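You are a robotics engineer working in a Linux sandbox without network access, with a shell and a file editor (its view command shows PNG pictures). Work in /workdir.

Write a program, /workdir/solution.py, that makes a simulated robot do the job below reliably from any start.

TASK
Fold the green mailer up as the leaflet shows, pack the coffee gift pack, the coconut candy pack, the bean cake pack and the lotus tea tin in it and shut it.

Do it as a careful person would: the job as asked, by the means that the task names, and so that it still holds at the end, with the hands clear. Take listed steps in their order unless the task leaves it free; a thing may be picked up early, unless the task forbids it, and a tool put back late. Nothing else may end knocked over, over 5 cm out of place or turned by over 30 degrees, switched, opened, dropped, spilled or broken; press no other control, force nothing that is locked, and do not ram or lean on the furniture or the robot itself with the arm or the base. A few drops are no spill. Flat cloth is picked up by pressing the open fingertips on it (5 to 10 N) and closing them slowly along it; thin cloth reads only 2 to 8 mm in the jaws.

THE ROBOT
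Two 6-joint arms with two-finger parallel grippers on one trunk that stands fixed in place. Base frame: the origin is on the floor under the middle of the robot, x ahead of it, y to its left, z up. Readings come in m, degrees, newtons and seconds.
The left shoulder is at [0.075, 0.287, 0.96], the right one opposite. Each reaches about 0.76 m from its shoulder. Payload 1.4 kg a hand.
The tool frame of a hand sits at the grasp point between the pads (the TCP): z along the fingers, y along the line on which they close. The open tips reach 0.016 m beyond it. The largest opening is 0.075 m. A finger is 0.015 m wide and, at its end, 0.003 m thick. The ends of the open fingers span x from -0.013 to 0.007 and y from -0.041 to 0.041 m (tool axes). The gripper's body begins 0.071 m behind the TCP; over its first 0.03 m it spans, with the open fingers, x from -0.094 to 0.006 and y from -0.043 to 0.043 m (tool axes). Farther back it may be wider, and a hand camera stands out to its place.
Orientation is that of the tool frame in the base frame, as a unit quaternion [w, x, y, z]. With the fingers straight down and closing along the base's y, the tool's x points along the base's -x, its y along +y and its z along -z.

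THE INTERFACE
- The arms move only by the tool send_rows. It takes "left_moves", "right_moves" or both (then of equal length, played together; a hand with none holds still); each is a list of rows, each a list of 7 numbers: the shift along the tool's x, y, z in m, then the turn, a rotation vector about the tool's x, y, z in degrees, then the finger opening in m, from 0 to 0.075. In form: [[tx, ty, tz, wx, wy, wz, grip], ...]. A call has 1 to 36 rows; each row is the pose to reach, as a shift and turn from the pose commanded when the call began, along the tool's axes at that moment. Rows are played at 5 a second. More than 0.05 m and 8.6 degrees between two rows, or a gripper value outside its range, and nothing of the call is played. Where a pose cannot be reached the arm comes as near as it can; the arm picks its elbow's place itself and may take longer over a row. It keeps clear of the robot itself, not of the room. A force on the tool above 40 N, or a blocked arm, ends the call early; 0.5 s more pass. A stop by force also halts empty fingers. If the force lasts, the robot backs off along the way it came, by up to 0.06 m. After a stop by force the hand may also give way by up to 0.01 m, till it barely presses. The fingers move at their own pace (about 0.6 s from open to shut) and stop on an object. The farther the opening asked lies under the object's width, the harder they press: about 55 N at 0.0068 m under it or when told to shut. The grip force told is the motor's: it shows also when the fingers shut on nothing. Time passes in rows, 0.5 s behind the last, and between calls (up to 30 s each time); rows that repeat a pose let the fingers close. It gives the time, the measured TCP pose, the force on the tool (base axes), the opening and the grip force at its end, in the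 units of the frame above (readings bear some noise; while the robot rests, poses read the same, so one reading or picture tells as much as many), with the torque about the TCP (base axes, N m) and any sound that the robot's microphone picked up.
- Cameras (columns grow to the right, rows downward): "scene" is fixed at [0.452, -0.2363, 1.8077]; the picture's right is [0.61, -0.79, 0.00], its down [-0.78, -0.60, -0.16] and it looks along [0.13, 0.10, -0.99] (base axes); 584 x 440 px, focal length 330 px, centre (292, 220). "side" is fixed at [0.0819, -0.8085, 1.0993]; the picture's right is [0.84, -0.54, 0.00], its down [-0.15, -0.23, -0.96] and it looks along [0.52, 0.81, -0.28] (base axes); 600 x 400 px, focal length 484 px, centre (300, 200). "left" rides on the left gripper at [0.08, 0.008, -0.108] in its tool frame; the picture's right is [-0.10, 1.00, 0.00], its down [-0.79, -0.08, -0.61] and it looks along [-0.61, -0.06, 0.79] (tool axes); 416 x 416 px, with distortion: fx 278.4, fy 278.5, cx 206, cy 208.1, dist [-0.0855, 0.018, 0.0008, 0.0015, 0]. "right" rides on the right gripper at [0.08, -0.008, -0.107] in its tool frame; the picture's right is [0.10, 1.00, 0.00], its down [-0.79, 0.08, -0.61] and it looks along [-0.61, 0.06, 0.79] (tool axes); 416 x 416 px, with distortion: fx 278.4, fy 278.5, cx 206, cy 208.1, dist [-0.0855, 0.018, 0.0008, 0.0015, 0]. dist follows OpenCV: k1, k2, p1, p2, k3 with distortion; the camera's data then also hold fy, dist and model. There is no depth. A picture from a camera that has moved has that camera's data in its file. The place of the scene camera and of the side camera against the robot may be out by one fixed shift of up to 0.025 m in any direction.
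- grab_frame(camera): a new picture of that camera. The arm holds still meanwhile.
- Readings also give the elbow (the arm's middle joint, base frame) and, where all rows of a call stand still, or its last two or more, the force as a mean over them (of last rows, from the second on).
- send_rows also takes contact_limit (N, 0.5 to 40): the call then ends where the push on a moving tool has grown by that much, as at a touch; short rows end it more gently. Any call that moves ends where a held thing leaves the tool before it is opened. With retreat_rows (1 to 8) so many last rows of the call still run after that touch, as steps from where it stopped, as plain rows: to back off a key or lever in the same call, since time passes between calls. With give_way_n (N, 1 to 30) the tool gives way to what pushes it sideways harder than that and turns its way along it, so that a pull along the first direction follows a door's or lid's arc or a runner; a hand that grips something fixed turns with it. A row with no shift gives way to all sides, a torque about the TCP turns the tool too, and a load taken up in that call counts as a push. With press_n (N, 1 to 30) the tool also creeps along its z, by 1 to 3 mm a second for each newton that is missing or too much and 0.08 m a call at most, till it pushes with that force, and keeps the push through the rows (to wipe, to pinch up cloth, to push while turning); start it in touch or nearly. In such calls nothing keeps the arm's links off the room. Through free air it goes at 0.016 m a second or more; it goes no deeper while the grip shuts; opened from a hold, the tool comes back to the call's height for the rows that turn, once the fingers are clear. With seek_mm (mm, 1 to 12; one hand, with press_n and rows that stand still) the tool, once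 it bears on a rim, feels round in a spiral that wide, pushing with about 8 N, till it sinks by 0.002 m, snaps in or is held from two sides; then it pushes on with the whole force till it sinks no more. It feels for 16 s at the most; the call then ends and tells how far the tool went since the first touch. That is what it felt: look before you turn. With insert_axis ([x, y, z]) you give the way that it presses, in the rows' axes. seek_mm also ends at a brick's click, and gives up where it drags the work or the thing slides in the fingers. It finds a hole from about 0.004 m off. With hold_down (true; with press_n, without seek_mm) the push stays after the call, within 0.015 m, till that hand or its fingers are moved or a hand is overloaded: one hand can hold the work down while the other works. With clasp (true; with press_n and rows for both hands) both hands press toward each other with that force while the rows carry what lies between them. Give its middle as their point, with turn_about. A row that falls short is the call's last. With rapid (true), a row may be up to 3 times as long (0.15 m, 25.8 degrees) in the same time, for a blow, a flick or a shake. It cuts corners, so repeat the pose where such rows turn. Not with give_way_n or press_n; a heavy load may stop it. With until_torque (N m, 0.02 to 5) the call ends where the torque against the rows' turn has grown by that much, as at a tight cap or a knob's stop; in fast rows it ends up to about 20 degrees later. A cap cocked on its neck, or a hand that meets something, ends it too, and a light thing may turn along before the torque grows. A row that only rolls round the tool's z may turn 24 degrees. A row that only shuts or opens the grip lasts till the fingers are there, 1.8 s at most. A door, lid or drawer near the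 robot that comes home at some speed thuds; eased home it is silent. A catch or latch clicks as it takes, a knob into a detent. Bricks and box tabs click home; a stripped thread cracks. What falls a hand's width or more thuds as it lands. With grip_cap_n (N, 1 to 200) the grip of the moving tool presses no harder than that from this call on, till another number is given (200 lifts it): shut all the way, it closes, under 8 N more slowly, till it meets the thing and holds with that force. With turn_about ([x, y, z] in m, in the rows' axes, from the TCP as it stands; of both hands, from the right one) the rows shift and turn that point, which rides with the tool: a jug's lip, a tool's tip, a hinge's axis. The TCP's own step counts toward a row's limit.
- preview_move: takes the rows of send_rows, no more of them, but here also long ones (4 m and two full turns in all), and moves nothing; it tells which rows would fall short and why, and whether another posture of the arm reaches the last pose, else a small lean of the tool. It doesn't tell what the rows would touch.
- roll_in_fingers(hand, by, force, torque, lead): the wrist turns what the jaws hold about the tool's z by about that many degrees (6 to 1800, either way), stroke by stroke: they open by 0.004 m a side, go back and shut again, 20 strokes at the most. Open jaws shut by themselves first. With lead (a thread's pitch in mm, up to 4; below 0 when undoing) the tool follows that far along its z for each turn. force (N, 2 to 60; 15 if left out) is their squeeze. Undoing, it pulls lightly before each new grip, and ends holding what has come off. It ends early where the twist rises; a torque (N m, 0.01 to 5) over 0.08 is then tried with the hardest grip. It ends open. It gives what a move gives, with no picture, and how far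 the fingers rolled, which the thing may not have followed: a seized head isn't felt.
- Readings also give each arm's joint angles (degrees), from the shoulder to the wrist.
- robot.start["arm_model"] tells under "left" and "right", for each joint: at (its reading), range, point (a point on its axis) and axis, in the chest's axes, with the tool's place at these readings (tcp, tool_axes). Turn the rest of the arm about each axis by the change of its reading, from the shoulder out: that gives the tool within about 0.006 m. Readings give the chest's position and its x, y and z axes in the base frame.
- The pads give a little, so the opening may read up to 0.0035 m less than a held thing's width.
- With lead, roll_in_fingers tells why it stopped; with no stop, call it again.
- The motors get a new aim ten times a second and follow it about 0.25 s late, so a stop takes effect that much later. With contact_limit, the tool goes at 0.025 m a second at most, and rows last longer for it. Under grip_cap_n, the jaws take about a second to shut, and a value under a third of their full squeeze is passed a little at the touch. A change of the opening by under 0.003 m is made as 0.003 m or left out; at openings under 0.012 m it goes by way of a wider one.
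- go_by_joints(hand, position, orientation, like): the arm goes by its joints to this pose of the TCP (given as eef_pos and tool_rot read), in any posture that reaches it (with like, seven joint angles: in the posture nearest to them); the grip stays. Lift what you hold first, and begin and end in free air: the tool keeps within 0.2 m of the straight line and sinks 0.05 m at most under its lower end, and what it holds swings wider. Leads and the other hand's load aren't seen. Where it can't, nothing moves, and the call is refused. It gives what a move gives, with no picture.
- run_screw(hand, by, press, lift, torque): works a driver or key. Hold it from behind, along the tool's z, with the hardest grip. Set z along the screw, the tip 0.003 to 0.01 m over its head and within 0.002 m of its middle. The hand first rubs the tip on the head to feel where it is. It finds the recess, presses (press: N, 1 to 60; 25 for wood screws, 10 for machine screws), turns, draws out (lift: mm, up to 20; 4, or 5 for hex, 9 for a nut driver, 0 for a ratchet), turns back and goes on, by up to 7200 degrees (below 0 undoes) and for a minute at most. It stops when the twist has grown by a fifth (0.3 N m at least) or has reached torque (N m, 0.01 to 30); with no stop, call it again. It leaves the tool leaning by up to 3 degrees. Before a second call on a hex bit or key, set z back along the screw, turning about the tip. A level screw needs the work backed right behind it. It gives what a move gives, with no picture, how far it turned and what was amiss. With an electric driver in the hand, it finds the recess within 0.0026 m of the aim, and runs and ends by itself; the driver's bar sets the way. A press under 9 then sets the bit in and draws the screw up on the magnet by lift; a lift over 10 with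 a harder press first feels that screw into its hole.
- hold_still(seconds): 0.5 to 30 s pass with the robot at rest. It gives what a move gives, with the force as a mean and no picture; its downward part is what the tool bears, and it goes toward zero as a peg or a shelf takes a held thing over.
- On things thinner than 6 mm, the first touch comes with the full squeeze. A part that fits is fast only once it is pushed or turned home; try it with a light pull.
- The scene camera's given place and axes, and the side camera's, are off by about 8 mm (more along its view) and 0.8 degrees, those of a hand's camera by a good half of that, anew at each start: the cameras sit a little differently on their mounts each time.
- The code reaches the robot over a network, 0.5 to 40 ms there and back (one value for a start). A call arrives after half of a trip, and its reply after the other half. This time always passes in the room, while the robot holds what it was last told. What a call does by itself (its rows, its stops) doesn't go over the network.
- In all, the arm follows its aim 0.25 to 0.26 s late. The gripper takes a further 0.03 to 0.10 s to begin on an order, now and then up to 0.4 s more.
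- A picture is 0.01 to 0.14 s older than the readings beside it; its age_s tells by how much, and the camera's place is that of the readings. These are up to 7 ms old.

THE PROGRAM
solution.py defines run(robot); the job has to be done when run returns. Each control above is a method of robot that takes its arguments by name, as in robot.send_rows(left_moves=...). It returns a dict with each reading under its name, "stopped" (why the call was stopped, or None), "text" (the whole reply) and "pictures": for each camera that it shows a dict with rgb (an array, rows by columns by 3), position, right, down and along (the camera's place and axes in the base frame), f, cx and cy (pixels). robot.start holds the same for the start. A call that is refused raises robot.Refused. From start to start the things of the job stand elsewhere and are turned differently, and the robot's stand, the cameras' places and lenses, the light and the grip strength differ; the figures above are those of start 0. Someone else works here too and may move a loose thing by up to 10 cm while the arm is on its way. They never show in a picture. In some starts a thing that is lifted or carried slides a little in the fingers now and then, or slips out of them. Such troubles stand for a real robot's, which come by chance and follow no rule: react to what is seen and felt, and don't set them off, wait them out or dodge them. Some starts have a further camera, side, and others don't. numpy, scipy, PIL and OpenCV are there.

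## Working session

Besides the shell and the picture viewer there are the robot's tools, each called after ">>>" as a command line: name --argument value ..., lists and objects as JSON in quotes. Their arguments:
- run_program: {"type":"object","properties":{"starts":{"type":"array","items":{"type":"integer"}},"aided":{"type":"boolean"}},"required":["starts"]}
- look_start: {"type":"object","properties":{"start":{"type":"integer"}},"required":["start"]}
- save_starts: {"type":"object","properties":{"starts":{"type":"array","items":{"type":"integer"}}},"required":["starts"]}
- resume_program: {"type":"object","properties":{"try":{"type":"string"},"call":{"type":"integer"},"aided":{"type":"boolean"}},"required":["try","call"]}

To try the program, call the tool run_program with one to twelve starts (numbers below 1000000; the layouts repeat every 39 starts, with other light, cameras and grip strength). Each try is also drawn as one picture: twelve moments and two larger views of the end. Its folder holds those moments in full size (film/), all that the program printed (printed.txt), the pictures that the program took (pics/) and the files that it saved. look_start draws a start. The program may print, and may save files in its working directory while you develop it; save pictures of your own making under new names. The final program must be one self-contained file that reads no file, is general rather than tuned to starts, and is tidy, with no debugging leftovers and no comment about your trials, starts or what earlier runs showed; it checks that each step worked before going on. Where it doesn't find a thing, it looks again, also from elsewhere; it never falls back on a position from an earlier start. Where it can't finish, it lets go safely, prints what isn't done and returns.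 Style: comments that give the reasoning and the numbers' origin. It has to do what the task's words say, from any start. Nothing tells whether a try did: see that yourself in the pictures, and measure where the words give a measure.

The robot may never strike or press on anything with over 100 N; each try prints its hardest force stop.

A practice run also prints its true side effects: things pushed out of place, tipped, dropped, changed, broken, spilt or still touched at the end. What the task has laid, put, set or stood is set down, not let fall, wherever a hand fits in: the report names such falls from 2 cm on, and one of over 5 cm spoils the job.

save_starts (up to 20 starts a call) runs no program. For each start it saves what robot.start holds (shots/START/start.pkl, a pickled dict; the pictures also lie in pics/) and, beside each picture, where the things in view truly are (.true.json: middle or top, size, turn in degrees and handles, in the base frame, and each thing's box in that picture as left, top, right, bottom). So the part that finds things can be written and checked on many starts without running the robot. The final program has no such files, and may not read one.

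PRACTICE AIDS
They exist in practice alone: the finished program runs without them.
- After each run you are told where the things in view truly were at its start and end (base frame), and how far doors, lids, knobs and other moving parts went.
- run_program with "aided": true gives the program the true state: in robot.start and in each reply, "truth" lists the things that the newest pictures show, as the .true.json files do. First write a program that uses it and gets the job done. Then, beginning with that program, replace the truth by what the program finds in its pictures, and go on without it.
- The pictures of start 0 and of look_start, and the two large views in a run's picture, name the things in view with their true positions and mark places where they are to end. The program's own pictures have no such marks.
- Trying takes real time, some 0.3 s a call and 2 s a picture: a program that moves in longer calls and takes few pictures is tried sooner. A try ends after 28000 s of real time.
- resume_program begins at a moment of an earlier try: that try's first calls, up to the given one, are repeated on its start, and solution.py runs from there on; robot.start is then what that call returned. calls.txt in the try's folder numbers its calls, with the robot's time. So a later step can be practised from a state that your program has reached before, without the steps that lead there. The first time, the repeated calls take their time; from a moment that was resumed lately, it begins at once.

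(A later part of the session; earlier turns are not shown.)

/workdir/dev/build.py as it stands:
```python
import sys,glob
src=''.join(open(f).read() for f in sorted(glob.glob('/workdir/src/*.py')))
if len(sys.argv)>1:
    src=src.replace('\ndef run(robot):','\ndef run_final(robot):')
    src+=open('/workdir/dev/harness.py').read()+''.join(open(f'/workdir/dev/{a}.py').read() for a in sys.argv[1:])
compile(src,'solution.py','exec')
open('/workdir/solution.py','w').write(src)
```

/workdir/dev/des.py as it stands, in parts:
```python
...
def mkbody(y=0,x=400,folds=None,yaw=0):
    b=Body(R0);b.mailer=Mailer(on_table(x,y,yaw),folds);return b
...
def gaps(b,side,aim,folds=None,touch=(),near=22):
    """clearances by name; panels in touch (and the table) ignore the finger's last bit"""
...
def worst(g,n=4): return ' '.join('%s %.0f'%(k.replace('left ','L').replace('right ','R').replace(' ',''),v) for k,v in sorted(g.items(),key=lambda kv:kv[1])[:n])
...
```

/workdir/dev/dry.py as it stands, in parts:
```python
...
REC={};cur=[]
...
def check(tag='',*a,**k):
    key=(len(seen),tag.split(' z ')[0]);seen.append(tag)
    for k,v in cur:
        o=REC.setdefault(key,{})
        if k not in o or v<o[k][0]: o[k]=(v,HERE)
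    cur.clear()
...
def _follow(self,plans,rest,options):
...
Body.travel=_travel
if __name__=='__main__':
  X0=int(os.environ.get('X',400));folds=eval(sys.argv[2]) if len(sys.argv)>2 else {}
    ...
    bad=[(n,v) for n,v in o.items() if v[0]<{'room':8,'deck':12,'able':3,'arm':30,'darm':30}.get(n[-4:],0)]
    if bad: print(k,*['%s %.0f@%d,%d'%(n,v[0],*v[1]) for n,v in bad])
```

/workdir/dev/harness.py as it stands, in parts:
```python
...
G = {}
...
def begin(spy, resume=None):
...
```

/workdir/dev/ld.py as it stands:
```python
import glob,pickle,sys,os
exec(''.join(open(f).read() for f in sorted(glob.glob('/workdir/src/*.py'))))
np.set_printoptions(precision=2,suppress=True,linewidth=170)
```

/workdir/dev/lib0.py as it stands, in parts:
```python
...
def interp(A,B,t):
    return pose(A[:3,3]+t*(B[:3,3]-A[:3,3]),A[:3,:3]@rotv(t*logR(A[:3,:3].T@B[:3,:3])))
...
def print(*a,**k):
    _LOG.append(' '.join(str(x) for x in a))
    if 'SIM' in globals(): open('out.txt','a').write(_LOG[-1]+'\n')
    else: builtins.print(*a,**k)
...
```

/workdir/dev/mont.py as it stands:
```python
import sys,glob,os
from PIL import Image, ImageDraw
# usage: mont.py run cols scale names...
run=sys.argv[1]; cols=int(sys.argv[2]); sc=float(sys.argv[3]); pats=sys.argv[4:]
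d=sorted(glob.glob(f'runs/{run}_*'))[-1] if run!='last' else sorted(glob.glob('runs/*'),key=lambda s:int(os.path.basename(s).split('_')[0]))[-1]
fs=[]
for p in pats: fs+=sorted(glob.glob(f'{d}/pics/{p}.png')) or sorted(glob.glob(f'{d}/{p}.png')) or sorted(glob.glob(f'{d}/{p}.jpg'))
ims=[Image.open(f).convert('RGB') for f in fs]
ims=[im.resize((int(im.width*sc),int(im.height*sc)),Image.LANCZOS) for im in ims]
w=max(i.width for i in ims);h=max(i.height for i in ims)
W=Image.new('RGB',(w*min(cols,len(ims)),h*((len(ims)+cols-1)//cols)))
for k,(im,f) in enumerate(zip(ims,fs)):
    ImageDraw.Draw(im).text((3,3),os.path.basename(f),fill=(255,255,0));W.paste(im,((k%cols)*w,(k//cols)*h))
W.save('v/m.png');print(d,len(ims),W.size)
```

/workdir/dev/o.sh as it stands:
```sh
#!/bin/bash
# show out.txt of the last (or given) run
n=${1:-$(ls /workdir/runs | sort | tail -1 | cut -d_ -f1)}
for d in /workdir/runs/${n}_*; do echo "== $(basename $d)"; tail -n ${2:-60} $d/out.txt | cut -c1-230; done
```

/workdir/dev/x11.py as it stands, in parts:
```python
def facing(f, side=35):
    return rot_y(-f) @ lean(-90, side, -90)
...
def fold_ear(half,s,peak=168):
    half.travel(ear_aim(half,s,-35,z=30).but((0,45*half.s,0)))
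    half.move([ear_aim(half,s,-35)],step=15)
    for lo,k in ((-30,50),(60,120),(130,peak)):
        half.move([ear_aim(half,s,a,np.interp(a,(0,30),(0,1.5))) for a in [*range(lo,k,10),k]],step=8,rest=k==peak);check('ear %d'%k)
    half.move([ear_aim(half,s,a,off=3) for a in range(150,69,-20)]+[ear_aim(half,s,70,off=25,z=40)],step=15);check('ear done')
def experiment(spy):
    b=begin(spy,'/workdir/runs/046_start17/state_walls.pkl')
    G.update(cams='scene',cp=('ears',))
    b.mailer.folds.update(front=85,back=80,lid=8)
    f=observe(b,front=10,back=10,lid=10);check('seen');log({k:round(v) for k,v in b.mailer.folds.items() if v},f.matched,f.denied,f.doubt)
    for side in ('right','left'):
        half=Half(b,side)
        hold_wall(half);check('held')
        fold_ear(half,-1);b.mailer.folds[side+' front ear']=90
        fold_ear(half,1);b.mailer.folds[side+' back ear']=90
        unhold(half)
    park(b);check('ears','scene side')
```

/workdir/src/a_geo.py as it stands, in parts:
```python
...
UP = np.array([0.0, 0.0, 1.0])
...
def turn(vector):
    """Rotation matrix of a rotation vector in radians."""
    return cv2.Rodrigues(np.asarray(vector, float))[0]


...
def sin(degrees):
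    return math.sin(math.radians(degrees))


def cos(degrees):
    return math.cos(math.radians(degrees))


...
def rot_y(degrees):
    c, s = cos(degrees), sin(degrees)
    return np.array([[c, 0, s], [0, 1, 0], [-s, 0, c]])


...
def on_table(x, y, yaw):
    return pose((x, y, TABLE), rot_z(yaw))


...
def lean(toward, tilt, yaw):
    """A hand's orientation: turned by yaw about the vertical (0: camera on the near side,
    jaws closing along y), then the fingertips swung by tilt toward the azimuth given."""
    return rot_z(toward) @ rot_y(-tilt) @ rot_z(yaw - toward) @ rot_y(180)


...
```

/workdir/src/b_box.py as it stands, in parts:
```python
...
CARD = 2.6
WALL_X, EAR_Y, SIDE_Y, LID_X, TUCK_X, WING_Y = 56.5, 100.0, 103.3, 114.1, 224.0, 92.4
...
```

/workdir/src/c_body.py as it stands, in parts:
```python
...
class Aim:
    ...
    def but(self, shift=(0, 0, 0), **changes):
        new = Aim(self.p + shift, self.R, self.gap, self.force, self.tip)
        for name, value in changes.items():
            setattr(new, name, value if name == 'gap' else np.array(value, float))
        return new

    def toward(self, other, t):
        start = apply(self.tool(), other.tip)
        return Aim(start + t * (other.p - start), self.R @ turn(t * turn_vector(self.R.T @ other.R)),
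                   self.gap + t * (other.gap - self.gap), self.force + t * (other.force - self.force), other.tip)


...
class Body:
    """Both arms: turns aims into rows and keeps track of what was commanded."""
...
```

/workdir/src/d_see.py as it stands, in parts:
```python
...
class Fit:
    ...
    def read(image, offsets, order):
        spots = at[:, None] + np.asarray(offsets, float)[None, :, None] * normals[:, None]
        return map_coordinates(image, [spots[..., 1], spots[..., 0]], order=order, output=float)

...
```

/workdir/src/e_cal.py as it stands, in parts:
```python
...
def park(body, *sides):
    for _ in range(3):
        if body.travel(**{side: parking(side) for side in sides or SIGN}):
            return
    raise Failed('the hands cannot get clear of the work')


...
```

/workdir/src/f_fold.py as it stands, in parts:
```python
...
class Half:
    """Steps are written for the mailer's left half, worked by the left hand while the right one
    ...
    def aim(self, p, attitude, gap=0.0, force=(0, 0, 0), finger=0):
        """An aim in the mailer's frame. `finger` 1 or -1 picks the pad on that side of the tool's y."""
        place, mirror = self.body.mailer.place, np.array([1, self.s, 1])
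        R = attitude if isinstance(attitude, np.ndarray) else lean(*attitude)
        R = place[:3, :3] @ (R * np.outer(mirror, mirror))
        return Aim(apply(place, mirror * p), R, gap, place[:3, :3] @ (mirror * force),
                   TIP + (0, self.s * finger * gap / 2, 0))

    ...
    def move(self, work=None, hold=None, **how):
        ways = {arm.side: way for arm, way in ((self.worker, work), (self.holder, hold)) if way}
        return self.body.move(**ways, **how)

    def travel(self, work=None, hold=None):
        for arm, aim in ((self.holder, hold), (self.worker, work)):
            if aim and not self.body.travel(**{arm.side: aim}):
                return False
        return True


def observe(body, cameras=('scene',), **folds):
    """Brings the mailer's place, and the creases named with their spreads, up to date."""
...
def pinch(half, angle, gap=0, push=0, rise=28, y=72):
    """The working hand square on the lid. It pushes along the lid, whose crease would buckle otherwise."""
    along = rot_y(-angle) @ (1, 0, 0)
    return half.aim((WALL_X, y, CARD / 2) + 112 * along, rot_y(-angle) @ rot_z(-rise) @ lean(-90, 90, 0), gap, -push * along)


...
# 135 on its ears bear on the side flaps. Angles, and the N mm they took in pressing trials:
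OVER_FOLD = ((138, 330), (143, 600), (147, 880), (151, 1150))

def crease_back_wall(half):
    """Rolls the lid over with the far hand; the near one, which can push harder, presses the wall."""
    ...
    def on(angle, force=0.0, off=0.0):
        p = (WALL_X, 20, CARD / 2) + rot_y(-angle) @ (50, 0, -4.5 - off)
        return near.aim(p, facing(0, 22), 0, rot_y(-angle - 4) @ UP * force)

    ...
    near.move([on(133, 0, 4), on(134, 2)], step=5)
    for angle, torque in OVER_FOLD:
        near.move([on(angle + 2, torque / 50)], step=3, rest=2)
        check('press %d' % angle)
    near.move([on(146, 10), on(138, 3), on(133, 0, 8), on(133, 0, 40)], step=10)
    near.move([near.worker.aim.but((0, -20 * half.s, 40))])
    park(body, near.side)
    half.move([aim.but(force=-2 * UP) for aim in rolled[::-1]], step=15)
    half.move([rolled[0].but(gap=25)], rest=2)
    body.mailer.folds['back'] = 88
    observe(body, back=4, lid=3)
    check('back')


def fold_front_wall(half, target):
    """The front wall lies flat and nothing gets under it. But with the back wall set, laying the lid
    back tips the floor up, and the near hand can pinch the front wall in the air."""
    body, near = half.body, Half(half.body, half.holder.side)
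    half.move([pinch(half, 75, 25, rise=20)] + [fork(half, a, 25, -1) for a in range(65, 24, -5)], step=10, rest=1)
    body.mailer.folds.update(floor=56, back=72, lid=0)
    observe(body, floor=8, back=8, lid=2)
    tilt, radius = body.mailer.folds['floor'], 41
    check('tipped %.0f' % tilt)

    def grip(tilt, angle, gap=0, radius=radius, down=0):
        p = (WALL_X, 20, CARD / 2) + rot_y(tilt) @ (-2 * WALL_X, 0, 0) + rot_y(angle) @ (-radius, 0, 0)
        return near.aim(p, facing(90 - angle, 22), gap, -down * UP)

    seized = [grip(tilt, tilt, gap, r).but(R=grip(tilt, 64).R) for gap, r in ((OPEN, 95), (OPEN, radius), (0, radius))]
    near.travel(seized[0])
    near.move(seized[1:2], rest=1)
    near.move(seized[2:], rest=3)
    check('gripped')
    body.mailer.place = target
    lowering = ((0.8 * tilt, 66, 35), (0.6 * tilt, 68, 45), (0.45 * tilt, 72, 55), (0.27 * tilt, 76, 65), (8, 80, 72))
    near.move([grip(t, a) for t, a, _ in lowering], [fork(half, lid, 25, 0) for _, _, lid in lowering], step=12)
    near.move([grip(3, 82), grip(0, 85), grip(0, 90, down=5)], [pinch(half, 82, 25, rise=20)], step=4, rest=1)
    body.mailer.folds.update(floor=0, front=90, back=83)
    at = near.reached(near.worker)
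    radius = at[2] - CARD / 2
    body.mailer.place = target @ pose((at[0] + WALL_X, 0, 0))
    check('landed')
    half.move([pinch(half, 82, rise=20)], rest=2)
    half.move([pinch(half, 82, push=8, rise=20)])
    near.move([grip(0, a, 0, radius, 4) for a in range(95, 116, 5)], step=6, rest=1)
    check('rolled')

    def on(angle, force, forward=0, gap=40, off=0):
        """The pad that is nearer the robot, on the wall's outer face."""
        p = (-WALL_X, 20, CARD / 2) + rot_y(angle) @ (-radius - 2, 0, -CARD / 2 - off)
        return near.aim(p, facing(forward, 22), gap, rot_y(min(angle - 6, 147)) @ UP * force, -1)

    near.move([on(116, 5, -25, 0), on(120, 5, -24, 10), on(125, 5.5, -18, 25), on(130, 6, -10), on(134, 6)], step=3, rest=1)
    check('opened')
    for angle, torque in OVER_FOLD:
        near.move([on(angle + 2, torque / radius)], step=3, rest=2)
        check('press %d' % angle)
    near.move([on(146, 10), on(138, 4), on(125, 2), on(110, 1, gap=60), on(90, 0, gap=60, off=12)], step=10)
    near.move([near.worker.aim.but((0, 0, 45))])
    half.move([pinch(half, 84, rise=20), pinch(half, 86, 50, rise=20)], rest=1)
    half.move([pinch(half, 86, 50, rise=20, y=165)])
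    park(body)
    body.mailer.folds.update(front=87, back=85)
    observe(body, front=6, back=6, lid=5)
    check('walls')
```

```bash
cd /workdir; dev/o.sh
```

```text
== 048_start17
 68  106s over | l[-18  84  77] | back=135 box(388 -146 0 y0 t0) | est(386 -146 y1.4)
 72  114s press 138 | l[-21  84  74] r[ 22 -20  37] | back=140 lid=-5 lbe=-7 rbe=-7 box(387 -146 0 y0 t0) | est(386 -146 y1.4)
 74  116s press 143 | l[-23  85  72] r[ 19 -20  34] | back=143 lid=-8 lbe=-13 rbe=-13 box(387 -146 0 y0 t0) | est(386 -146 y1.4)
 76  117s press 147 | l[-24  85  70] r[ 17 -20  33] | lw=-1 back=145 lid=-10 lbe=-18 rbe=-18 box(386 -146 0 y0 t0) | est(386 -146 y1.4)
 78  118s press 151 | l[-25  85  68] r[ 16 -20  32] | lw=-1 back=147 lid=-12 lbe=-23 rbe=-23 box(386 -146 0 y0 t0) | est(386 -146 y1.4)
 85  131s back | l[ 47 104  71] | lw=6 lbe=-8 back=86 lfe=1 box(384 -150 0 y1 t0) | est(384 -149 y2.2)
checkpoint back call 85
 88  135s tipped 56 | l[150  75  48] | lw=8 lbe=-4 back=71 lfe=1 box(414 -149 50 y1 t56) | est(389 -149 y1.9)
 92  144s gripped | l[150  75  48] r[-27 -20 129] | lw=8 front=6 lbe=-2 back=72 lfe=1 box(411 -149 48 y1 t57) | est(389 -149 y1.9)
 95  149s landed | l[ 65  73 110] r[-56 -17  41] | lw=9 front=87 lbe=-5 back=83 box(400 -147 1 y0 t1) | est(398 -149 y0.0)
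checkpoint landed call 95
 99  153s rolled | l[ 84  79 102] r[-42 -20  52] | lw=5 front=105 lid=19 lbe=-5 back=68 tf=-25 ro=2 rbe=-5 box(395 -145 8 y4 t8) | est(398 -149 y0.0)
101  157s opened | l[ 84  80 101] r[-35 -19  30] | lw=2 front=131 lid=22 back=58 lbe=-5 tf=-9 rbe=-5 box(396 -147 1 y6 t0) | est(398 -149 y0.0)
103  158s press 138 | l[ 84  80 101] r[-32 -18  27] | lw=2 front=137 lid=22 back=58 lbe=-5 rfe=-3 tf=-9 rbe=-5 box(397 -147 0 y6 t0) | est(398 -149 y0.0)
105  160s press 143 | l[ 90  80 104] r[-16 -19  26] | lw=2 front=140 back=64 lid=18 lbe=-5 rfe=-7 tf=-9 rbe=-5 box(412 -148 0 y7 t0) | est(398 -149 y0.0)
107  161s press 147 | l[ 90  80 104] r[-15 -19  25] | lw=1 front=142 back=64 lid=17 lbe=-5 rfe=-12 tf=-9 rbe=-5 box(412 -148 0 y7 t0) | est(398 -149 y0.0)
109  162s press 151 | l[ 90  80 104] r[-14 -18  24] | lw=1 front=145 back=65 lid=17 lbe=-5 rfe=-18 tf=-9 rbe=-5 box(412 -148 0 y7 t0) | est(398 -149 y0.0)
116  174s walls | | rfe=-5 rbe=-5 front=82 tf=-9 box(395 -150 0 y0 t0) | est(394 -150 y1.2)
checkpoint walls call 116
{'front': 84, 'back': 82, 'lid': -5}
end: calls 116 pics 20 clock 173.8 real 125
```

```bash
cd /workdir; sed -i 's/half.move(\[rolled\[0\].but(gap=25)\], rest=2)/half.move([pinch(half, 90), pinch(half, 90, 25)], rest=2)/' src/f_fold.py
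sed -i 's#046_start17#048_start17#; s/    b.mailer.folds.update(front=85,back=80,lid=8)//; s/^    f=observe.*$//' dev/x11.py
sed -i 's/half.travel(ear_aim(half,s,-35,z=30).but((0,45\*half.s,0)))/half.travel(ear_aim(half,s,-35,z=25).but((0,25*half.s,0)) if s>0 else ear_aim(half,s,-35,z=65))/' dev/x11.py
X=390 python3 dev/dry.py "exec(open('dev/x11.py').read());hold_wall(H);check('h');fold_ear(H,-1);fold_ear(H,1);unhold(H)" "{'back':84,'front':84}" "(-145,0,145)"
```

```text
(1, 'ear 50') Wroom 3@398,145
(5, 'ear 50') Wroom 6@398,-145
```

```bash
cd /workdir; python3 dev/build.py x11
```

```text
(no output)
```

>>> resume_program --try "048_start17" --call 116 --aided true

```text
start 17: the program ran to its end; ended at 249 s after 59 calls; force stops 0; side effects: none; picture: runs/049_start17/film.png
truly, at the start (base frame, m): green mailer middle [0.363, -0.196, 0.721], turned -57.0 degrees; coffee gift pack middle [0.345, 0.175, 0.731], turned -81.0 degrees; green mailer inside top [0.366, -0.194, 0.723], turned -57.0 degrees; coconut candy pack middle [0.327, -0.423, 0.729], turned -106.0 degrees; bean cake pack middle [0.475, 0.179, 0.729], turned -120.0 degrees; lotus tea tin middle [0.443, -0.467, 0.73], turned 9.0 degrees; green mailer left inner wall middle [0.255, -0.032, 0.721], turned to 0.0 degrees (shut 90.0, open 0.0); green mailer left wall top middle [0.272, -0.058, 0.721], turned to 0.0 degrees (shut 90.0, open 0.0); green mailer left outer wall middle [0.29, -0.086, 0.721], turned to -0.0 degrees (shut 90.0, open 0.0); green mailer left back ear middle [0.365, -0.046, 0.721], turned to 0.0 degrees (shut 90.0, open 0.0); green mailer right front ear middle [0.361, -0.347, 0.721], turned to -0.0 degrees (shut 90.0, open 0.0);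 green mailer front wall middle [0.292, -0.243, 0.721], turned to 0.0 degrees (shut 90.0, open 0.0); green mailer left front ear middle [0.224, -0.138, 0.721], turned to -0.0 degrees (shut 90.0, open 0.0); green mailer right outer wall middle [0.436, -0.307, 0.721], turned to -0.0 degrees (shut 90.0, open 0.0); green mailer left lid wing middle [0.443, -0.008, 0.721], turned to 0.0 degrees (shut 90.0, open 0.0); green mailer right wall top middle [0.453, -0.334, 0.721], turned to 0.0 degrees (shut 90.0, open 0.0)
truly, at the end (base frame, m): green mailer middle [0.395, -0.145, 0.721], turned -91.0 degrees; coffee gift pack middle [0.345, 0.175, 0.731], turned -81.0 degrees; green mailer inside top [0.399, -0.145, 0.723], turned -91.0 degrees; coconut candy pack middle [0.327, -0.423, 0.729], turned -106.0 degrees; bean cake pack middle [0.475, 0.179, 0.729], turned -120.0 degrees; lotus tea tin middle [0.443, -0.467, 0.73], turned 9.0 degrees; green mailer right inner wall middle [0.392, -0.342, 0.722], turned to -0.0 degrees (shut 90.0, open 0.0); green mailer right wall top middle [0.393, -0.31, 0.722], turned to -0.0 degrees (shut 90.0, open 0.0); green mailer right front ear middle [0.358, -0.246, 0.752], turned to 87.3 degrees (shut 90.0, open 0.0); green mailer right lid wing middle [0.467, -0.248, 0.834], turned to 62.7 degrees (shut 90.0, open 0.0); green mailer right outer wall middle [0.393, -0.277, 0.722], turned to 0.2 degrees (shut 90.0, open 0.0); green mailer right back ear middle [0.462, -0.27, 0.746], turned to -5.2 degrees (shut 90.0, open 0.0); table chilli sauce bottle flip cap middle [0.27, -0.85, 0.907], turned to -0.0 degrees (shut 0.0, open 150.0); green mailer front wall middle [0.335, -0.144, 0.75], turned to 82.7 degrees (shut 90.0, open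 0.0); table chilli sauce bottle middle [0.27, -0.85, 0.821], turned -160.0 degrees; green mailer tuck flap middle [0.51, -0.146, 0.905], turned to -9.0 degrees (shut 90.0, open 0.0)
truly, parts that move: green mailer left inner wall turns from 90 (shut) to 0 (open) degrees: 0 at the start, 0 to 0 on the way, 0 at the end; green mailer left wall top turns from 90 (shut) to 0 (open) degrees: 0 at the start, 0 to 0.1 on the way, 0.1 at the end; green mailer left outer wall turns from 90 (shut) to 0 (open) degrees: -0 at the start, -0 to 1.1 on the way, 0.1 at the end; green mailer left back ear turns from 90 (shut) to 0 (open) degrees: 0 at the start, -22.9 to 0.1 on the way, -5.2 at the end; green mailer right front ear turns from 90 (shut) to 0 (open) degrees: -0 at the start, -17.6 to 168.1 on the way, 87.3 at the end; green mailer front wall turns from 90 (shut) to 0 (open) degrees: 0 at the start, 0 to 144.9 on the way, 82.7 at the end; green mailer left front ear turns from 90 (shut) to 0 (open) degrees: -0 at the start, -4.8 to 167.3 on the way, 87.3 at the end; green mailer right outer wall turns from 90 (shut) to 0 (open) degrees: -0 at the start, -0 to 1.7 on the way, 0.2 at the end
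```

```bash
cd /workdir; dev/o.sh
```

```text
== 049_start17
121  183s held | l[-58  43  31] | front=88 lfe=-5 back=73 lbe=-5 lid=9 lw=5 rfe=-5 box(393 -151 0 y1 t0) | est(394 -150 y1.2)
125  192s ear 50 | l[-58  43  31] r[ -31 -126   15] | rfe=58 front=88 lfe=-5 rbe=-5 back=73 box(393 -151 0 y1 t0) | est(394 -150 y1.2)
127  194s ear 120 | l[-58  43  31] r[-29 -85  14] | rfe=131 front=88 lfe=-5 rbe=-5 back=73 box(393 -151 0 y1 t0) | est(394 -150 y1.2)
129  196s ear 168 | l[-58  43  31] r[-48 -68  13] | rfe=168 front=88 lfe=-5 rbe=-5 back=73 box(393 -151 1 y0 t0) | est(394 -150 y1.2)
131  198s ear done | l[-58  43  31] r[ -31 -142   40] | front=88 rfe=88 lfe=-5 rbe=-5 box(393 -151 0 y0 t0) | est(394 -150 y1.2)
135  203s ear 50 | l[-60  45  31] r[  19 -120   18] | rbe=-5 front=89 rfe=87 lfe=-5 rw=82 back=78 box(392 -146 0 y2 t0) | est(394 -150 y1.2)
137  205s ear 120 | l[-60  46  31] r[ 30 -86  18] | rbe=-5 front=88 rfe=87 lfe=-5 rw=123 back=79 box(393 -146 0 y2 t0) | est(394 -150 y1.2)
139  207s ear 168 | l[-60  46  31] r[ 56 -67  21] | rbe=-5 front=88 lfe=-5 rfe=87 back=66 rw=67 lid=8 box(393 -146 0 y2 t0) | est(394 -150 y1.2)
141  209s ear done | l[-60  46  31] r[  31 -142   40] | front=88 rbe=-5 lfe=-5 rfe=87 rw=63 box(393 -146 0 y2 t0) | est(394 -150 y1.2)
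149  218s held | l[-56  66  86] r[-55 -46  30] | rfe=87 front=88 lfe=-5 back=70 rbe=-5 lw=5 box(396 -143 0 y0 t0) | est(394 -150 y1.2)
153  223s ear 50 | l[-31 129  15] r[-55 -45  30] | lfe=62 rfe=87 front=88 lbe=-5 back=70 box(396 -143 0 y0 t0) | est(394 -150 y1.2)
155  225s ear 120 | l[-27  85  15] r[-55 -45  30] | lfe=137 rfe=87 front=88 lbe=-5 back=70 box(396 -143 0 y0 t0) | est(394 -150 y1.2)
157  227s ear 168 | l[-45  69  14] r[-55 -45  30] | lfe=167 rfe=87 front=88 lbe=-5 back=70 box(395 -143 1 y1 t0) | est(394 -150 y1.2)
159  229s ear done | l[-32 143  39] r[-55 -45  30] | lfe=87 rfe=87 front=88 lbe=-5 back=70 box(395 -143 0 y1 t0) | est(394 -150 y1.2)
163  234s ear 50 | l[ 26 124  23] r[-58 -48  30] | lbe=-5 rfe=87 front=89 lfe=87 lw=83 box(395 -149 0 y-2 t0) | est(394 -150 y1.2)
165  237s ear 120 | l[29 80 21] r[-58 -48  30] | rfe=87 lfe=87 lbe=-5 front=89 lw=61 back=71 box(395 -149 0 y-2 t0) | est(394 -150 y1.2)
167  238s ear 168 | l[55 65 22] r[-58 -48  30] | rfe=87 lbe=-5 front=89 back=66 lfe=87 lw=64 lid=8 box(395 -149 0 y-2 t0) | est(394 -150 y1.2)
169  241s ear done | l[ 29 141  40] r[-58 -48  30] | rfe=87 lbe=-5 front=89 lfe=87 lw=60 box(395 -149 0 y-2 t0) | est(394 -150 y1.2)
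175  249s ears | | rfe=87 rw=63 rbe=-5 front=83 tf=-9 box(395 -145 0 y-1 t0) | est(394 -150 y1.2)
checkpoint ears call 175
end: calls 175 pics 20 clock 249.4 real 154
```

```bash
cd /workdir
cat > dev/d4.py <<'E'
exec(open('/workdir/dev/des.py').read())
for y in (140,0):
  b=mkbody(y,390,{'front':100,'back':86});H=Half(b,'left')
  for yy,tilt in ((20,22),(20,35),(40,35),(20,10)):
    print(y,yy,tilt,end=': ')
    for a in (100,105,110,115):
        g,_=gaps(b,'left',H.aim((-WALL_X,yy,CARD/2)+rot_y(a)@(-41,0,0),facing(90-a,tilt),0),{'front':a},touch=('front',));g.pop('front');print(a,worst({k:v for k,v in g.items() if 'ear' not in k},2),end=' | ')
    print()
E
python3 dev/d4.py; python3 dev/mont.py 048_start17 3 0.8 $(ls runs/048_start17/pics | grep png | sed -n '12,14p' | sed 's/.png//')
```

```text
140 20 22: 100 tuck 1 lid 28 | 105 tuck -19 lid 11 | 110 tuck -35 lid -2 | 115 tuck -17 lid -6 | 
140 20 35: 100 tuck 0 lid 20 | 105 tuck -18 lid 2 | 110 tuck -36 lid -12 | 115 tuck -19 lid -15 | 
140 40 35: 100 tuck 2 lid 18 | 105 tuck -14 lid 1 | 110 tuck -23 lid -13 | 115 lid -14 tuck -14 | 
140 20 10: 100 tuck 3 lid 28 | 105 tuck -17 lid 11 | 110 tuck -36 lid -3 | 115 tuck -18 lid -8 | 
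0 20 22: 100 tuck 12 floor 36 | 105 tuck -10 lid 22 | 110 tuck -30 lid 7 | 115 tuck -23 lid -2 | 
0 20 35: 100 tuck 12 floor 35 | 105 tuck -9 lid 19 | 110 tuck -29 lid 4 | 115 tuck -25 lid -6 | 
0 40 35: 100 tuck 10 lid 35 | 105 tuck -11 lid 17 | 110 tuck -31 lid 2 | 115 tuck -23 lid -7 | 
0 20 10: 100 tuck 13 lid 36 | 105 tuck -8 lid 18 | 110 tuck -29 lid 2 | 115 tuck -25 lid -7 | Traceback (most recent call last):
  File "/workdir/dev/mont.py", line 5, in <module>
    d=sorted(glob.glob(f'runs/{run}_*'))[-1] if run!='last' else sorted(glob.glob('runs/*'),key=lambda s:int(os.path.basename(s).split('_')[0]))[-1]
      ~~~~~~~~~~~~~~~~~~~~~~~~~~~~~~~~~~^^^^
IndexError: list index out of range
```

View /workdir/v/m.png

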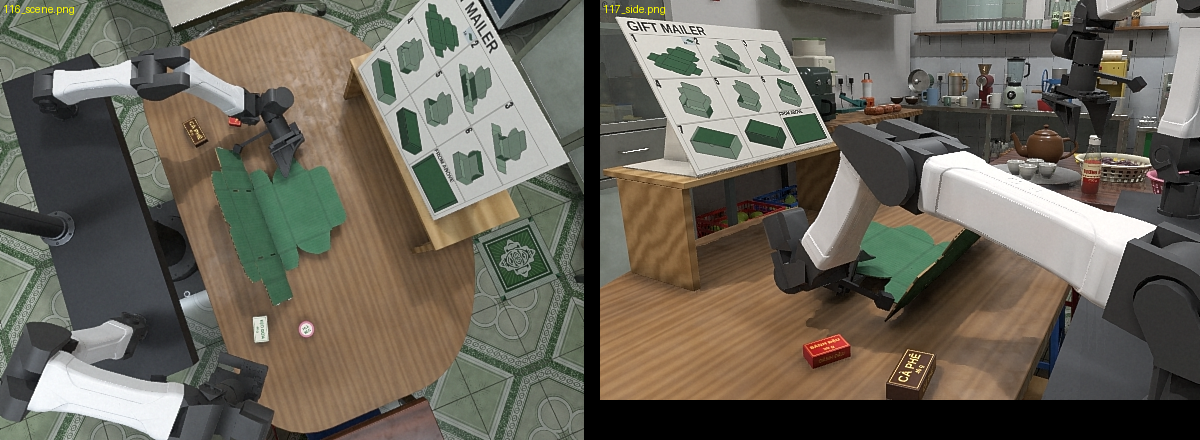

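```bash
cd /workdir; python3 - <<'E'
p='src/f_fold.py';s=open(p).read()
s=s.replace("(147, 880), (151, 1150))","(147, 950), (151, 1350))")
s=s.replace("rot_y(-angle - 4) @ UP * force","rot_y(-angle - 6) @ UP * force")
s=s.replace("tilt, radius = body.mailer.folds['floor'], 41","tilt, radius = body.mailer.folds['floor'], 44")
s=s.replace("[pinch(half, 82, 25, rise=20)], step=4","[pinch(half, 75, 25, rise=20)], step=4").replace("back=83)","back=75)")
s=s.replace("half.move([pinch(half, 82, rise=20)], rest=2)","half.move([pinch(half, 75, rise=20)], rest=2)")
s=s.replace("pinch(half, 82, push=8, rise=20)","pinch(half, 75, push=7, rise=20)")
s=s.replace("for a in range(95, 116, 5)], step=6","for a in (96, 102, 107)], step=6")
s=s.replace("rot_y(min(angle - 6, 147)) @ UP * force","rot_y(angle + 5) @ UP * force")
s=s.replace("[on(116, 5, -25, 0), on(120, 5, -24, 10), on(125, 5.5, -18, 25), on(130, 6, -10), on(134, 6)]","[on(107, 4, -17, 0), on(112, 4.5, -16, 10), on(118, 5, -13, 22), on(126, 5, -8), on(134, 5.5)]")
s=s.replace("half.move([pinch(half, 84, rise=20), pinch","half.move([pinch(half, 76, rise=20), pinch(half, 86, rise=20), pinch")
s+='''

def hold_wall(half):
    """The holding hand takes the front wall by its top and presses it down, so that the box cannot turn."""
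    def grip(z, gap, down=0):
        return half.aim((-WALL_X, -45, z), rot_y(-2) @ lean(90, 25, 90), gap, -down * UP)
    half.travel(hold=grip(85, 50))
    half.move(hold=[grip(32, 50)])
    half.move(hold=[grip(32, 0)], rest=2)
    half.move(hold=[grip(32, 0, 10)])


def release_wall(half):
    light = half.holder.aim.but(force=(0, 0, 0))
    half.move(hold=[light])
    half.move(hold=[light.but(gap=40)], rest=1)
    half.move(hold=[light.but((0, -20 * half.s, 55), gap=40)])


def fold_ear(half, end):
    """Sweeps the ear at the front (end -1) or back (1) in, and on to 168 degrees; it springs back to 88.
    The fingertips stay low, where they hardly tilt the wall."""
    def behind(angle, push=0.0, z=15, off=0):
        along, normal = np.array([-end * sin(angle), cos(angle), 0]), np.array([-end * cos(angle), -sin(angle), 0])
        p = (end * WALL_X, EAR_Y, z) + np.interp(angle, (20, 90), (41, 36)) * along - (4.5 + 2 * sin(angle) ** 2 + off) * normal
        aim = half.aim(p, facing(np.interp(angle, (0, 170), (14, -8) if end < 0 else (-8, 24)), 38), 0, push * normal)
        if end > 0:     # the first half of the way leads under the lid's wing
            aim = half.aim(p, (-97, 53, -7), 0, push * normal).toward(aim, np.interp(angle, (45, 105), (0, 1)))
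        return aim

    half.travel(behind(-35, z=65) if end < 0 else behind(-35, z=25).but((0, 30 * half.s, 0)))
    half.move([behind(-35)], step=15)
    half.move([behind(a, np.interp(a, (0, 30), (0, 1.5))) for a in (*range(-30, 161, 10), 168)], step=8, rest=1)
    check('ear')
    half.move([behind(a, off=3) for a in range(150, 89, -20)] + [behind(105, off=22, z=40).but((-end * 10, 0, 0))], step=15)
    half.body.mailer.folds[f'{half.side} {"front" if end < 0 else "back"} ear'] = 88
'''
open(p,'w').write(s)
E
cat > dev/x9.py <<'E'
def experiment(spy):
    b=begin(spy,'/workdir/runs/040_start17/state_raised.pkl')
    half=Half(b,'left')
    G.update(cams='scene',cp=('back','landed','walls','ears'))
    crease_back_wall(half);fold_front_wall(half,on_table(385,b.mailer.place[1,3],0))
    for side in ('right','left'):
        half=Half(b,side);hold_wall(half);fold_ear(half,-1);fold_ear(half,1);release_wall(half)
    park(b);observe(b,front=5,back=5,lid=4);check('ears','scene side')
E
cat > dev/d4.py <<'E'
exec(open('/workdir/dev/dry.py').read().split("if __name__")[0])
# panel clearances along a step: d4.py "code" folds touch [ys]
def _f(self,plans,rest,options):
    for side,(m,aims) in plans.items():
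        for a in (aims[-1:] if aims[0] is aims[-1] else aims):
            g,_=gaps(self,side,a,touch=TOUCH);cur.extend((side[0]+':'+k,v) for k,v in g.items() if not any(t in k for t in SKIP))
    return _follow(self,plans,rest,options)
Body.follow=_f;TOUCH=('',);SKIP=sys.argv[3].split(',')
for y in eval(sys.argv[4]) if len(sys.argv)>4 else (-140,0,140):
    HERE=(390,y);seen=[];b=mkbody(y,int(os.environ.get('X',390)),eval(sys.argv[2]));SIDE='left';H=Half(b,'left');park(b);cur.clear();exec(sys.argv[1]);check('end')
for k,o in REC.items(): print(k,*['%s %.0f@%d'%(n.replace(' ',''),v[0],v[1][1]) for n,v in sorted(o.items(),key=lambda kv:kv[1][0])[:7] if v[0]<12])
E
python3 dev/d4.py "hold_wall(H);check('h');fold_ear(H,-1);check('o');fold_ear(H,1);release_wall(H)" "{'back':86,'front':85}" "ear,floor"; python3 dev/build.py x9
```

```text
(0, 'h') r:front -1@-140
(1, 'ear') l:front 4@-140 l:room 9@140 Wroom 9@140 l:leftwing 11@140
(2, 'o') l:leftwing 10@140
(3, 'ear') l:room -2@140 Wroom -2@140 l:leftwing -1@-140 l:lid -0@-140
(4, 'end') l:leftwing -1@-140 r:front -1@-140 l:lid -0@-140
```

```bash
cd /workdir; sed -i 's/(-97, 53, -7)/(-84, 52, -5)/' src/f_fold.py; python3 dev/d4.py "hold_wall(H);check('h');fold_ear(H,-1);check('o');fold_ear(H,1);release_wall(H)" "{'back':86,'front':85}" "ear,floor" "(-150,0,150)"; python3 dev/build.py x9
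```

```text
(0, 'h') r:front -1@-150
(1, 'ear') l:front 4@-150 l:room 6@150 Wroom 6@150 l:leftwing 10@150
(2, 'o') l:leftwing 9@150
(3, 'ear') l:leftwing -1@-150 l:lid 2@-150
(4, 'end') l:leftwing -1@-150 r:front -1@-150 l:lid 4@150
```

>>> resume_program --try "040_start17" --call 60 --aided true

```text
start 17: the program ran to its end; ended at 258 s after 94 calls; force stops 0; side effects: none; picture: runs/050_start17/film.png
truly, at the start (base frame, m): green mailer middle [0.363, -0.196, 0.721], turned -57.0 degrees; coffee gift pack middle [0.345, 0.175, 0.731], turned -81.0 degrees; green mailer inside top [0.366, -0.194, 0.723], turned -57.0 degrees; coconut candy pack middle [0.327, -0.423, 0.729], turned -106.0 degrees; bean cake pack middle [0.475, 0.179, 0.729], turned -120.0 degrees; lotus tea tin middle [0.443, -0.467, 0.73], turned 9.0 degrees; green mailer left inner wall middle [0.255, -0.032, 0.721], turned to 0.0 degrees (shut 90.0, open 0.0); green mailer left wall top middle [0.272, -0.058, 0.721], turned to 0.0 degrees (shut 90.0, open 0.0); green mailer left outer wall middle [0.29, -0.086, 0.721], turned to -0.0 degrees (shut 90.0, open 0.0); green mailer left back ear middle [0.365, -0.046, 0.721], turned to 0.0 degrees (shut 90.0, open 0.0); green mailer right front ear middle [0.361, -0.347, 0.721], turned to -0.0 degrees (shut 90.0, open 0.0); green mailer front wall middle [0.292, -0.243, 0.721], turned to 0.0 degrees (shut 90.0, open 0.0); green mailer left front ear middle [0.224, -0.138, 0.721], turned to -0.0 degrees (shut 90.0, open 0.0); green mailer right outer wall middle [0.436, -0.307, 0.721], turned to -0.0 degrees (shut 90.0, open 0.0); green mailer left lid wing middle [0.443, -0.008, 0.721], turned to 0.0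 degrees (shut 90.0, open 0.0); green mailer right wall top middle [0.453, -0.334, 0.721], turned to 0.0 degrees (shut 90.0, open 0.0)
truly, at the end (base frame, m): green mailer middle [0.401, -0.023, 0.721], turned -111.0 degrees; coffee gift pack middle [0.342, 0.207, 0.731], turned -61.0 degrees; green mailer inside top [0.405, -0.024, 0.723], turned -111.0 degrees; coconut candy pack middle [0.327, -0.423, 0.729], turned -106.0 degrees; bean cake pack middle [0.488, 0.215, 0.729], turned -116.0 degrees; lotus tea tin middle [0.443, -0.467, 0.73], turned 9.0 degrees; green mailer right inner wall middle [0.331, -0.207, 0.722], turned to 0.7 degrees (shut 90.0, open 0.0); table chilli sauce bottle flip cap middle [0.27, -0.85, 0.907], turned to -0.0 degrees (shut 0.0, open 150.0); green mailer right lid wing middle [0.423, -0.147, 0.835], turned to 38.8 degrees (shut 90.0, open 0.0); green mailer right wall top middle [0.342, -0.177, 0.722], turned to 0.9 degrees (shut 90.0, open 0.0); table chilli sauce bottle middle [0.27, -0.85, 0.821], turned -160.0 degrees; green mailer right back ear middle [0.406, -0.156, 0.751], turned to 26.8 degrees (shut 90.0, open 0.0); green mailer right outer wall middle [0.354, -0.147, 0.721], turned to -0.0 degrees (shut 90.0, open 0.0); green mailer left front ear middle [0.378, 0.119, 0.745], turned to -11.2 degrees (shut 90.0, open 0.0); green mailer right front ear middle [0.324, -0.102, 0.757], turned to 87.0 degrees (shut 90.0, open 0.0); green mailer left inner wall middle [0.471, 0.161, 0.722], turned to 0.1 degrees (shut 90.0, open 0.0)
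truly, parts that move: green mailer left inner wall turns from 90 (shut) to 0 (open) degrees: 0 at the start, 0 to 0.1 on the way, 0.1 at the end; green mailer left wall top turns from 90 (shut) to 0 (open) degrees: 0 at the start, 0 to 0.1 on the way, 0.1 at the end; green mailer left outer wall turns from 90 (shut) to 0 (open) degrees: -0 at the start, -0 to 1 on the way, 0 at the end; green mailer left back ear turns from 90 (shut) to 0 (open) degrees: 0 at the start, -22.5 to 0.1 on the way, -5.2 at the end; green mailer right front ear turns from 90 (shut) to 0 (open) degrees: -0 at the start, -27.2 to 167.9 on the way, 87 at the end; green mailer front wall turns from 90 (shut) to 0 (open) degrees: 0 at the start, 0 to 149.1 on the way, 71.5 at the end; green mailer left front ear turns from 90 (shut) to 0 (open) degrees: -0 at the start, -11.2 to 0.9 on the way, -11.2 at the end; green mailer right outer wall turns from 90 (shut) to 0 (open) degrees: -0 at the start, -1.8 to 0.5 on the way, -0 at the end
```

```bash
cd /workdir; dev/o.sh
```

```text
== 050_start17
 68  106s over | l[-19  84  77] | lw=1 lbe=-1 back=135 box(389 -145 0 y1 t0) | est(387 -145 y1.6)
 72  114s press 138 | l[-22  84  74] r[ 22 -19  37] | back=140 lid=-5 lbe=-6 rbe=-6 box(388 -146 0 y0 t0) | est(387 -145 y1.6)
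 74  116s press 143 | l[-24  84  72] r[ 18 -20  35] | back=143 lid=-8 lbe=-12 rbe=-12 box(387 -146 0 y0 t0) | est(387 -145 y1.6)
 76  117s press 147 | l[-25  84  70] r[ 17 -20  33] | back=145 lid=-10 lbe=-18 rbe=-18 box(387 -146 0 y0 t0) | est(387 -145 y1.6)
 78  118s press 151 | l[-25  85  69] r[ 16 -20  32] | lw=-1 back=146 lid=-12 lbe=-22 rbe=-22 box(387 -146 0 y0 t0) | est(387 -145 y1.6)
 85  132s back | l[ 57  83 116] | lw=6 lbe=-8 back=85 lfe=1 box(387 -156 0 y0 t0) | est(387 -156 y1.0)
checkpoint back call 85
 88  136s tipped 54 | l[152  74  50] | lw=8 lbe=-4 back=72 lfe=1 box(416 -156 48 y0 t55) | est(392 -156 y0.9)
 92  145s gripped | l[152  75  50] r[-33 -20 128] | lw=8 front=9 lbe=-2 back=71 lfe=1 box(412 -156 46 y0 t53) | est(392 -156 y0.9)
 95  150s landed | l[ 77  73 106] r[-56 -17  44] | lw=9 front=86 lbe=-5 back=82 lfe=1 box(398 -153 1 y0 t1) | est(396 -156 y0.0)
checkpoint landed call 95
 99  154s rolled | l[ 82  71 106] r[-46 -18  40] | lw=3 front=106 lid=-1 lbe=-5 back=75 rbe=-5 box(396 -153 0 y0 t0) | est(396 -156 y0.0)
101  158s opened | l[ 83  71 106] r[-30 -20  33] | lw=3 front=132 back=75 lbe=-5 tf=-1 rbe=-5 box(397 -153 0 y0 t0) | est(396 -156 y0.0)
103  160s press 138 | l[ 83  71 106] r[-29 -19  30] | lw=3 front=137 back=75 lbe=-5 rfe=-3 tf=-1 rbe=-5 box(397 -153 0 y0 t0) | est(396 -156 y0.0)
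105  161s press 143 | l[ 83  71 106] r[-28 -18  28] | lw=3 front=141 back=75 lbe=-5 rfe=-8 tf=-1 rbe=-5 box(397 -153 0 y0 t0) | est(396 -156 y0.0)
107  162s press 147 | l[ 83  71 106] r[-26 -18  26] | lw=3 front=145 back=75 lbe=-5 rfe=-17 tf=-1 rbe=-5 box(397 -153 0 y0 t0) | est(396 -156 y0.0)
109  164s press 151 | l[ 83  71 106] r[-24 -17  24] | lw=3 front=149 back=75 lbe=-5 rfe=-27 tf=-1 rbe=-5 box(397 -153 0 y0 t0) | est(396 -156 y0.0)
116  176s walls | | rfe=-11 rbe=-5 front=84 tf=-1 box(395 -153 0 y0 t0) | est(395 -152 y0.7)
checkpoint walls call 116
124  198s ear | l[-58  44  30] r[-47 -69  13] | rfe=168 front=88 lfe=-11 rbe=-5 back=81 box(395 -153 0 y0 t0) | est(395 -152 y0.7)
129  212s ear | l[-65  66  29] r[ 101 -113   46] | front=90 rbe=50 lfe=-11 rw=66 rt=1 ri=1 lid=18 back=93 box(390 -128 0 y3 t0) | est(395 -152 y0.7)
141  232s ear | l[-56  66  13] r[-81 -58  15] | front=85 rfe=87 rt=1 rbe=27 back=82 lfe=-11 rw=39 lid=6 box(447 -61 0 y-14 t0) | est(395 -152 y0.7)
146  246s ear | l[56 64 23] r[-82 -59  15] | back=77 front=77 rfe=87 rt=1 rbe=27 lid=6 rw=39 box(452 -54 0 y-15 t0) | est(395 -152 y0.7)
154  258s ears | | rw=39 rt=1 rbe=27 lfe=-11 rfe=87 box(401 -23 0 y-21 t0) | est(399 -20 y-19.9)
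checkpoint ears call 154
end: calls 154 pics 27 clock 257.8 real 258
```

```bash
cd /workdir; sed -n '122,131p' runs/050_start17/calls.txt | cut -c1-200; ls runs/050_start17/film runs/050_start17/pics | grep png | tr '\n' ' '
```

```text
122 192.8 s send_rows
123 197.8 s send_rows
124 197.8 s grab_frame
125 199.8 s send_rows
126 203.7 s send_rows
127 204.9 s send_rows
128 212.2 s send_rows
129 212.2 s grab_frame
130 216.0 s send_rows
131 216.9 s send_rows
00_93s.png 01_106s.png 02_114s.png 03_127s.png 04_136s.png 05_150s.png 06_160s.png 07_176s.png 08_186s.png 09_212s.png 10_247s.png 11_258s.png 080_scene.png 089_scene.png 090_scene.png 095_scene.png 097_scene.png 099_scene.png 101_scene.png 108_scene.png 109_scene.png 111_scene.png 112_scene.png 117_scene.png 120_scene.png 124_scene.png 126_scene.png 128_scene.png 130_scene.png 132_scene.png 134_scene.png 141_scene.png 142_scene.png 152_scene.png 158_scene.png 171_scene.png 177_scene.png 183_scene.png 184_scene.png 185_side.png 
```

View /workdir/runs/050_start17/film.png

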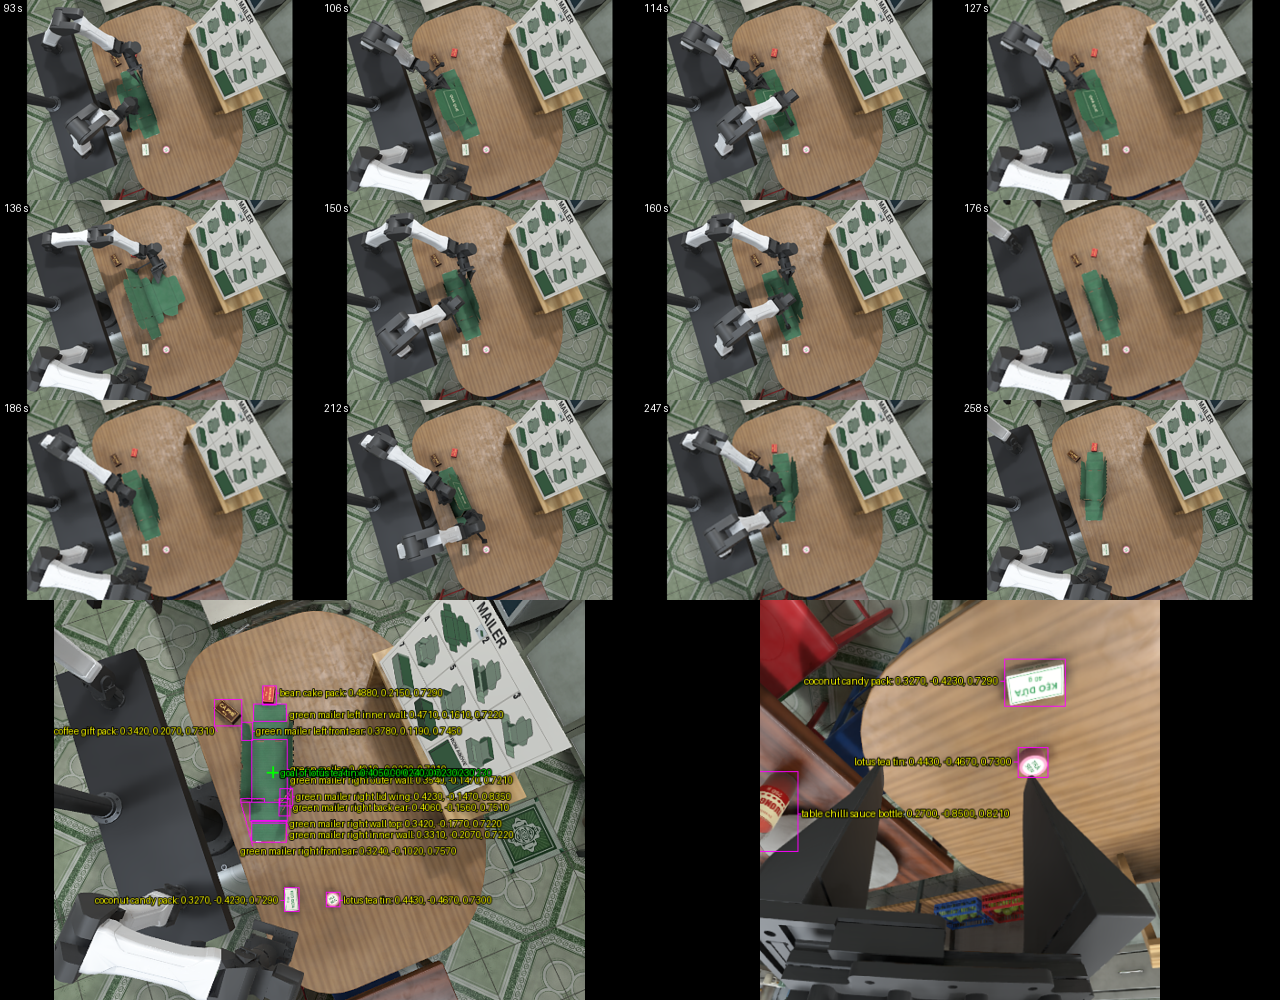

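```bash
cd /workdir; python3 - <<'E'
p='src/f_fold.py';s=open(p).read()
s=s[:s.index('def fold_ear(half, end):')]
s+='''def fold_ear(half, end):
    """Sweeps the ear at the front (end -1) or back (1) in, and on to 168 degrees; it springs back to 88.
    The fingertips stay low, where they hardly tilt the wall."""
    name = f'{half.side} {"front" if end < 0 else "back"} ear'

    def behind(angle, push=0.0, z=15, off=0, attitude=None):
        along, normal = np.array([-end * sin(angle), cos(angle), 0]), np.array([-end * cos(angle), -sin(angle), 0])
        p = (end * WALL_X, EAR_Y, z) + np.interp(angle, (20, 90), (41, 36)) * along - (4.5 + 2 * sin(angle) ** 2 + off) * normal
        forward = np.interp(angle, (0, 170), (14, -8)) if end < 0 else 25
        return half.aim(p, attitude or facing(forward, 38), 0, push * normal)

    if end < 0:
        half.travel(behind(-35, z=65))
        half.move([behind(-35)], step=15)
        first = -30
    else:
        # The lid's wing hangs over this ear: a flatter hand has to bring it out from under it first.
        def flat(angle, push=0.0):
            return behind(angle, push, attitude=(np.interp(angle, (20, 85), (-84, -66)), 52, np.interp(angle, (20, 85), (0, 24))))
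        out = np.array([0, 35 * half.s, 10])
        half.travel(flat(-35).but(out))
        half.move([flat(-35)], step=15)
        half.move([flat(a, np.interp(a, (0, 30), (0, 1.5))) for a in range(-30, 101, 10)], step=8, rest=1)
        check('stroke')
        half.move([flat(50), flat(50).but(2 * out)], step=20)
        half.body.mailer.folds[name] = 55
        half.travel(behind(45, z=30).but(out))
        half.move([behind(45).but(out / 2), behind(50)], step=12)
        first = 60
    half.move([behind(a, np.interp(a, (0, 30), (0, 1.5))) for a in (*range(first, 161, 10), 168)], step=8, rest=1)
    check('ear')
    half.move([behind(a, off=3) for a in range(150, 89, -20)] + [behind(105, off=22, z=40).but((-end * 10, 0, 0))], step=15)
    half.body.mailer.folds[name] = 88
'''
open(p,'w').write(s)
E
cat > dev/x9.py <<'E'
def experiment(spy):
    b=begin(spy,'/workdir/runs/050_start17/state_walls.pkl')
    G.update(cams='scene',cp=('ears',),guard=40)
    for side in ('right','left'):
        half=Half(b,side);hold_wall(half);fold_ear(half,1);fold_ear(half,-1);release_wall(half)
    park(b);observe(b,front=5,back=5,lid=4);check('ears','scene side')
E
python3 dev/d4.py "hold_wall(H);check('h');fold_ear(H,1);check('o');fold_ear(H,-1);release_wall(H)" "{'back':84,'front':85}" "back ear,floor" "(-150,0,150)"; python3 dev/build.py x9
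```

```text
(0, 'h') r:front -1@-150
(1, 'stroke')
(2, 'ear') l:leftwing 3@-150 l:room 5@150 Wroom 5@150 l:lid 11@-150
(3, 'o')
(4, 'ear') l:leftfrontear -1@-150 l:front 4@-150 l:room 6@150 Wroom 6@150
(5, 'end') r:front -1@-150
```

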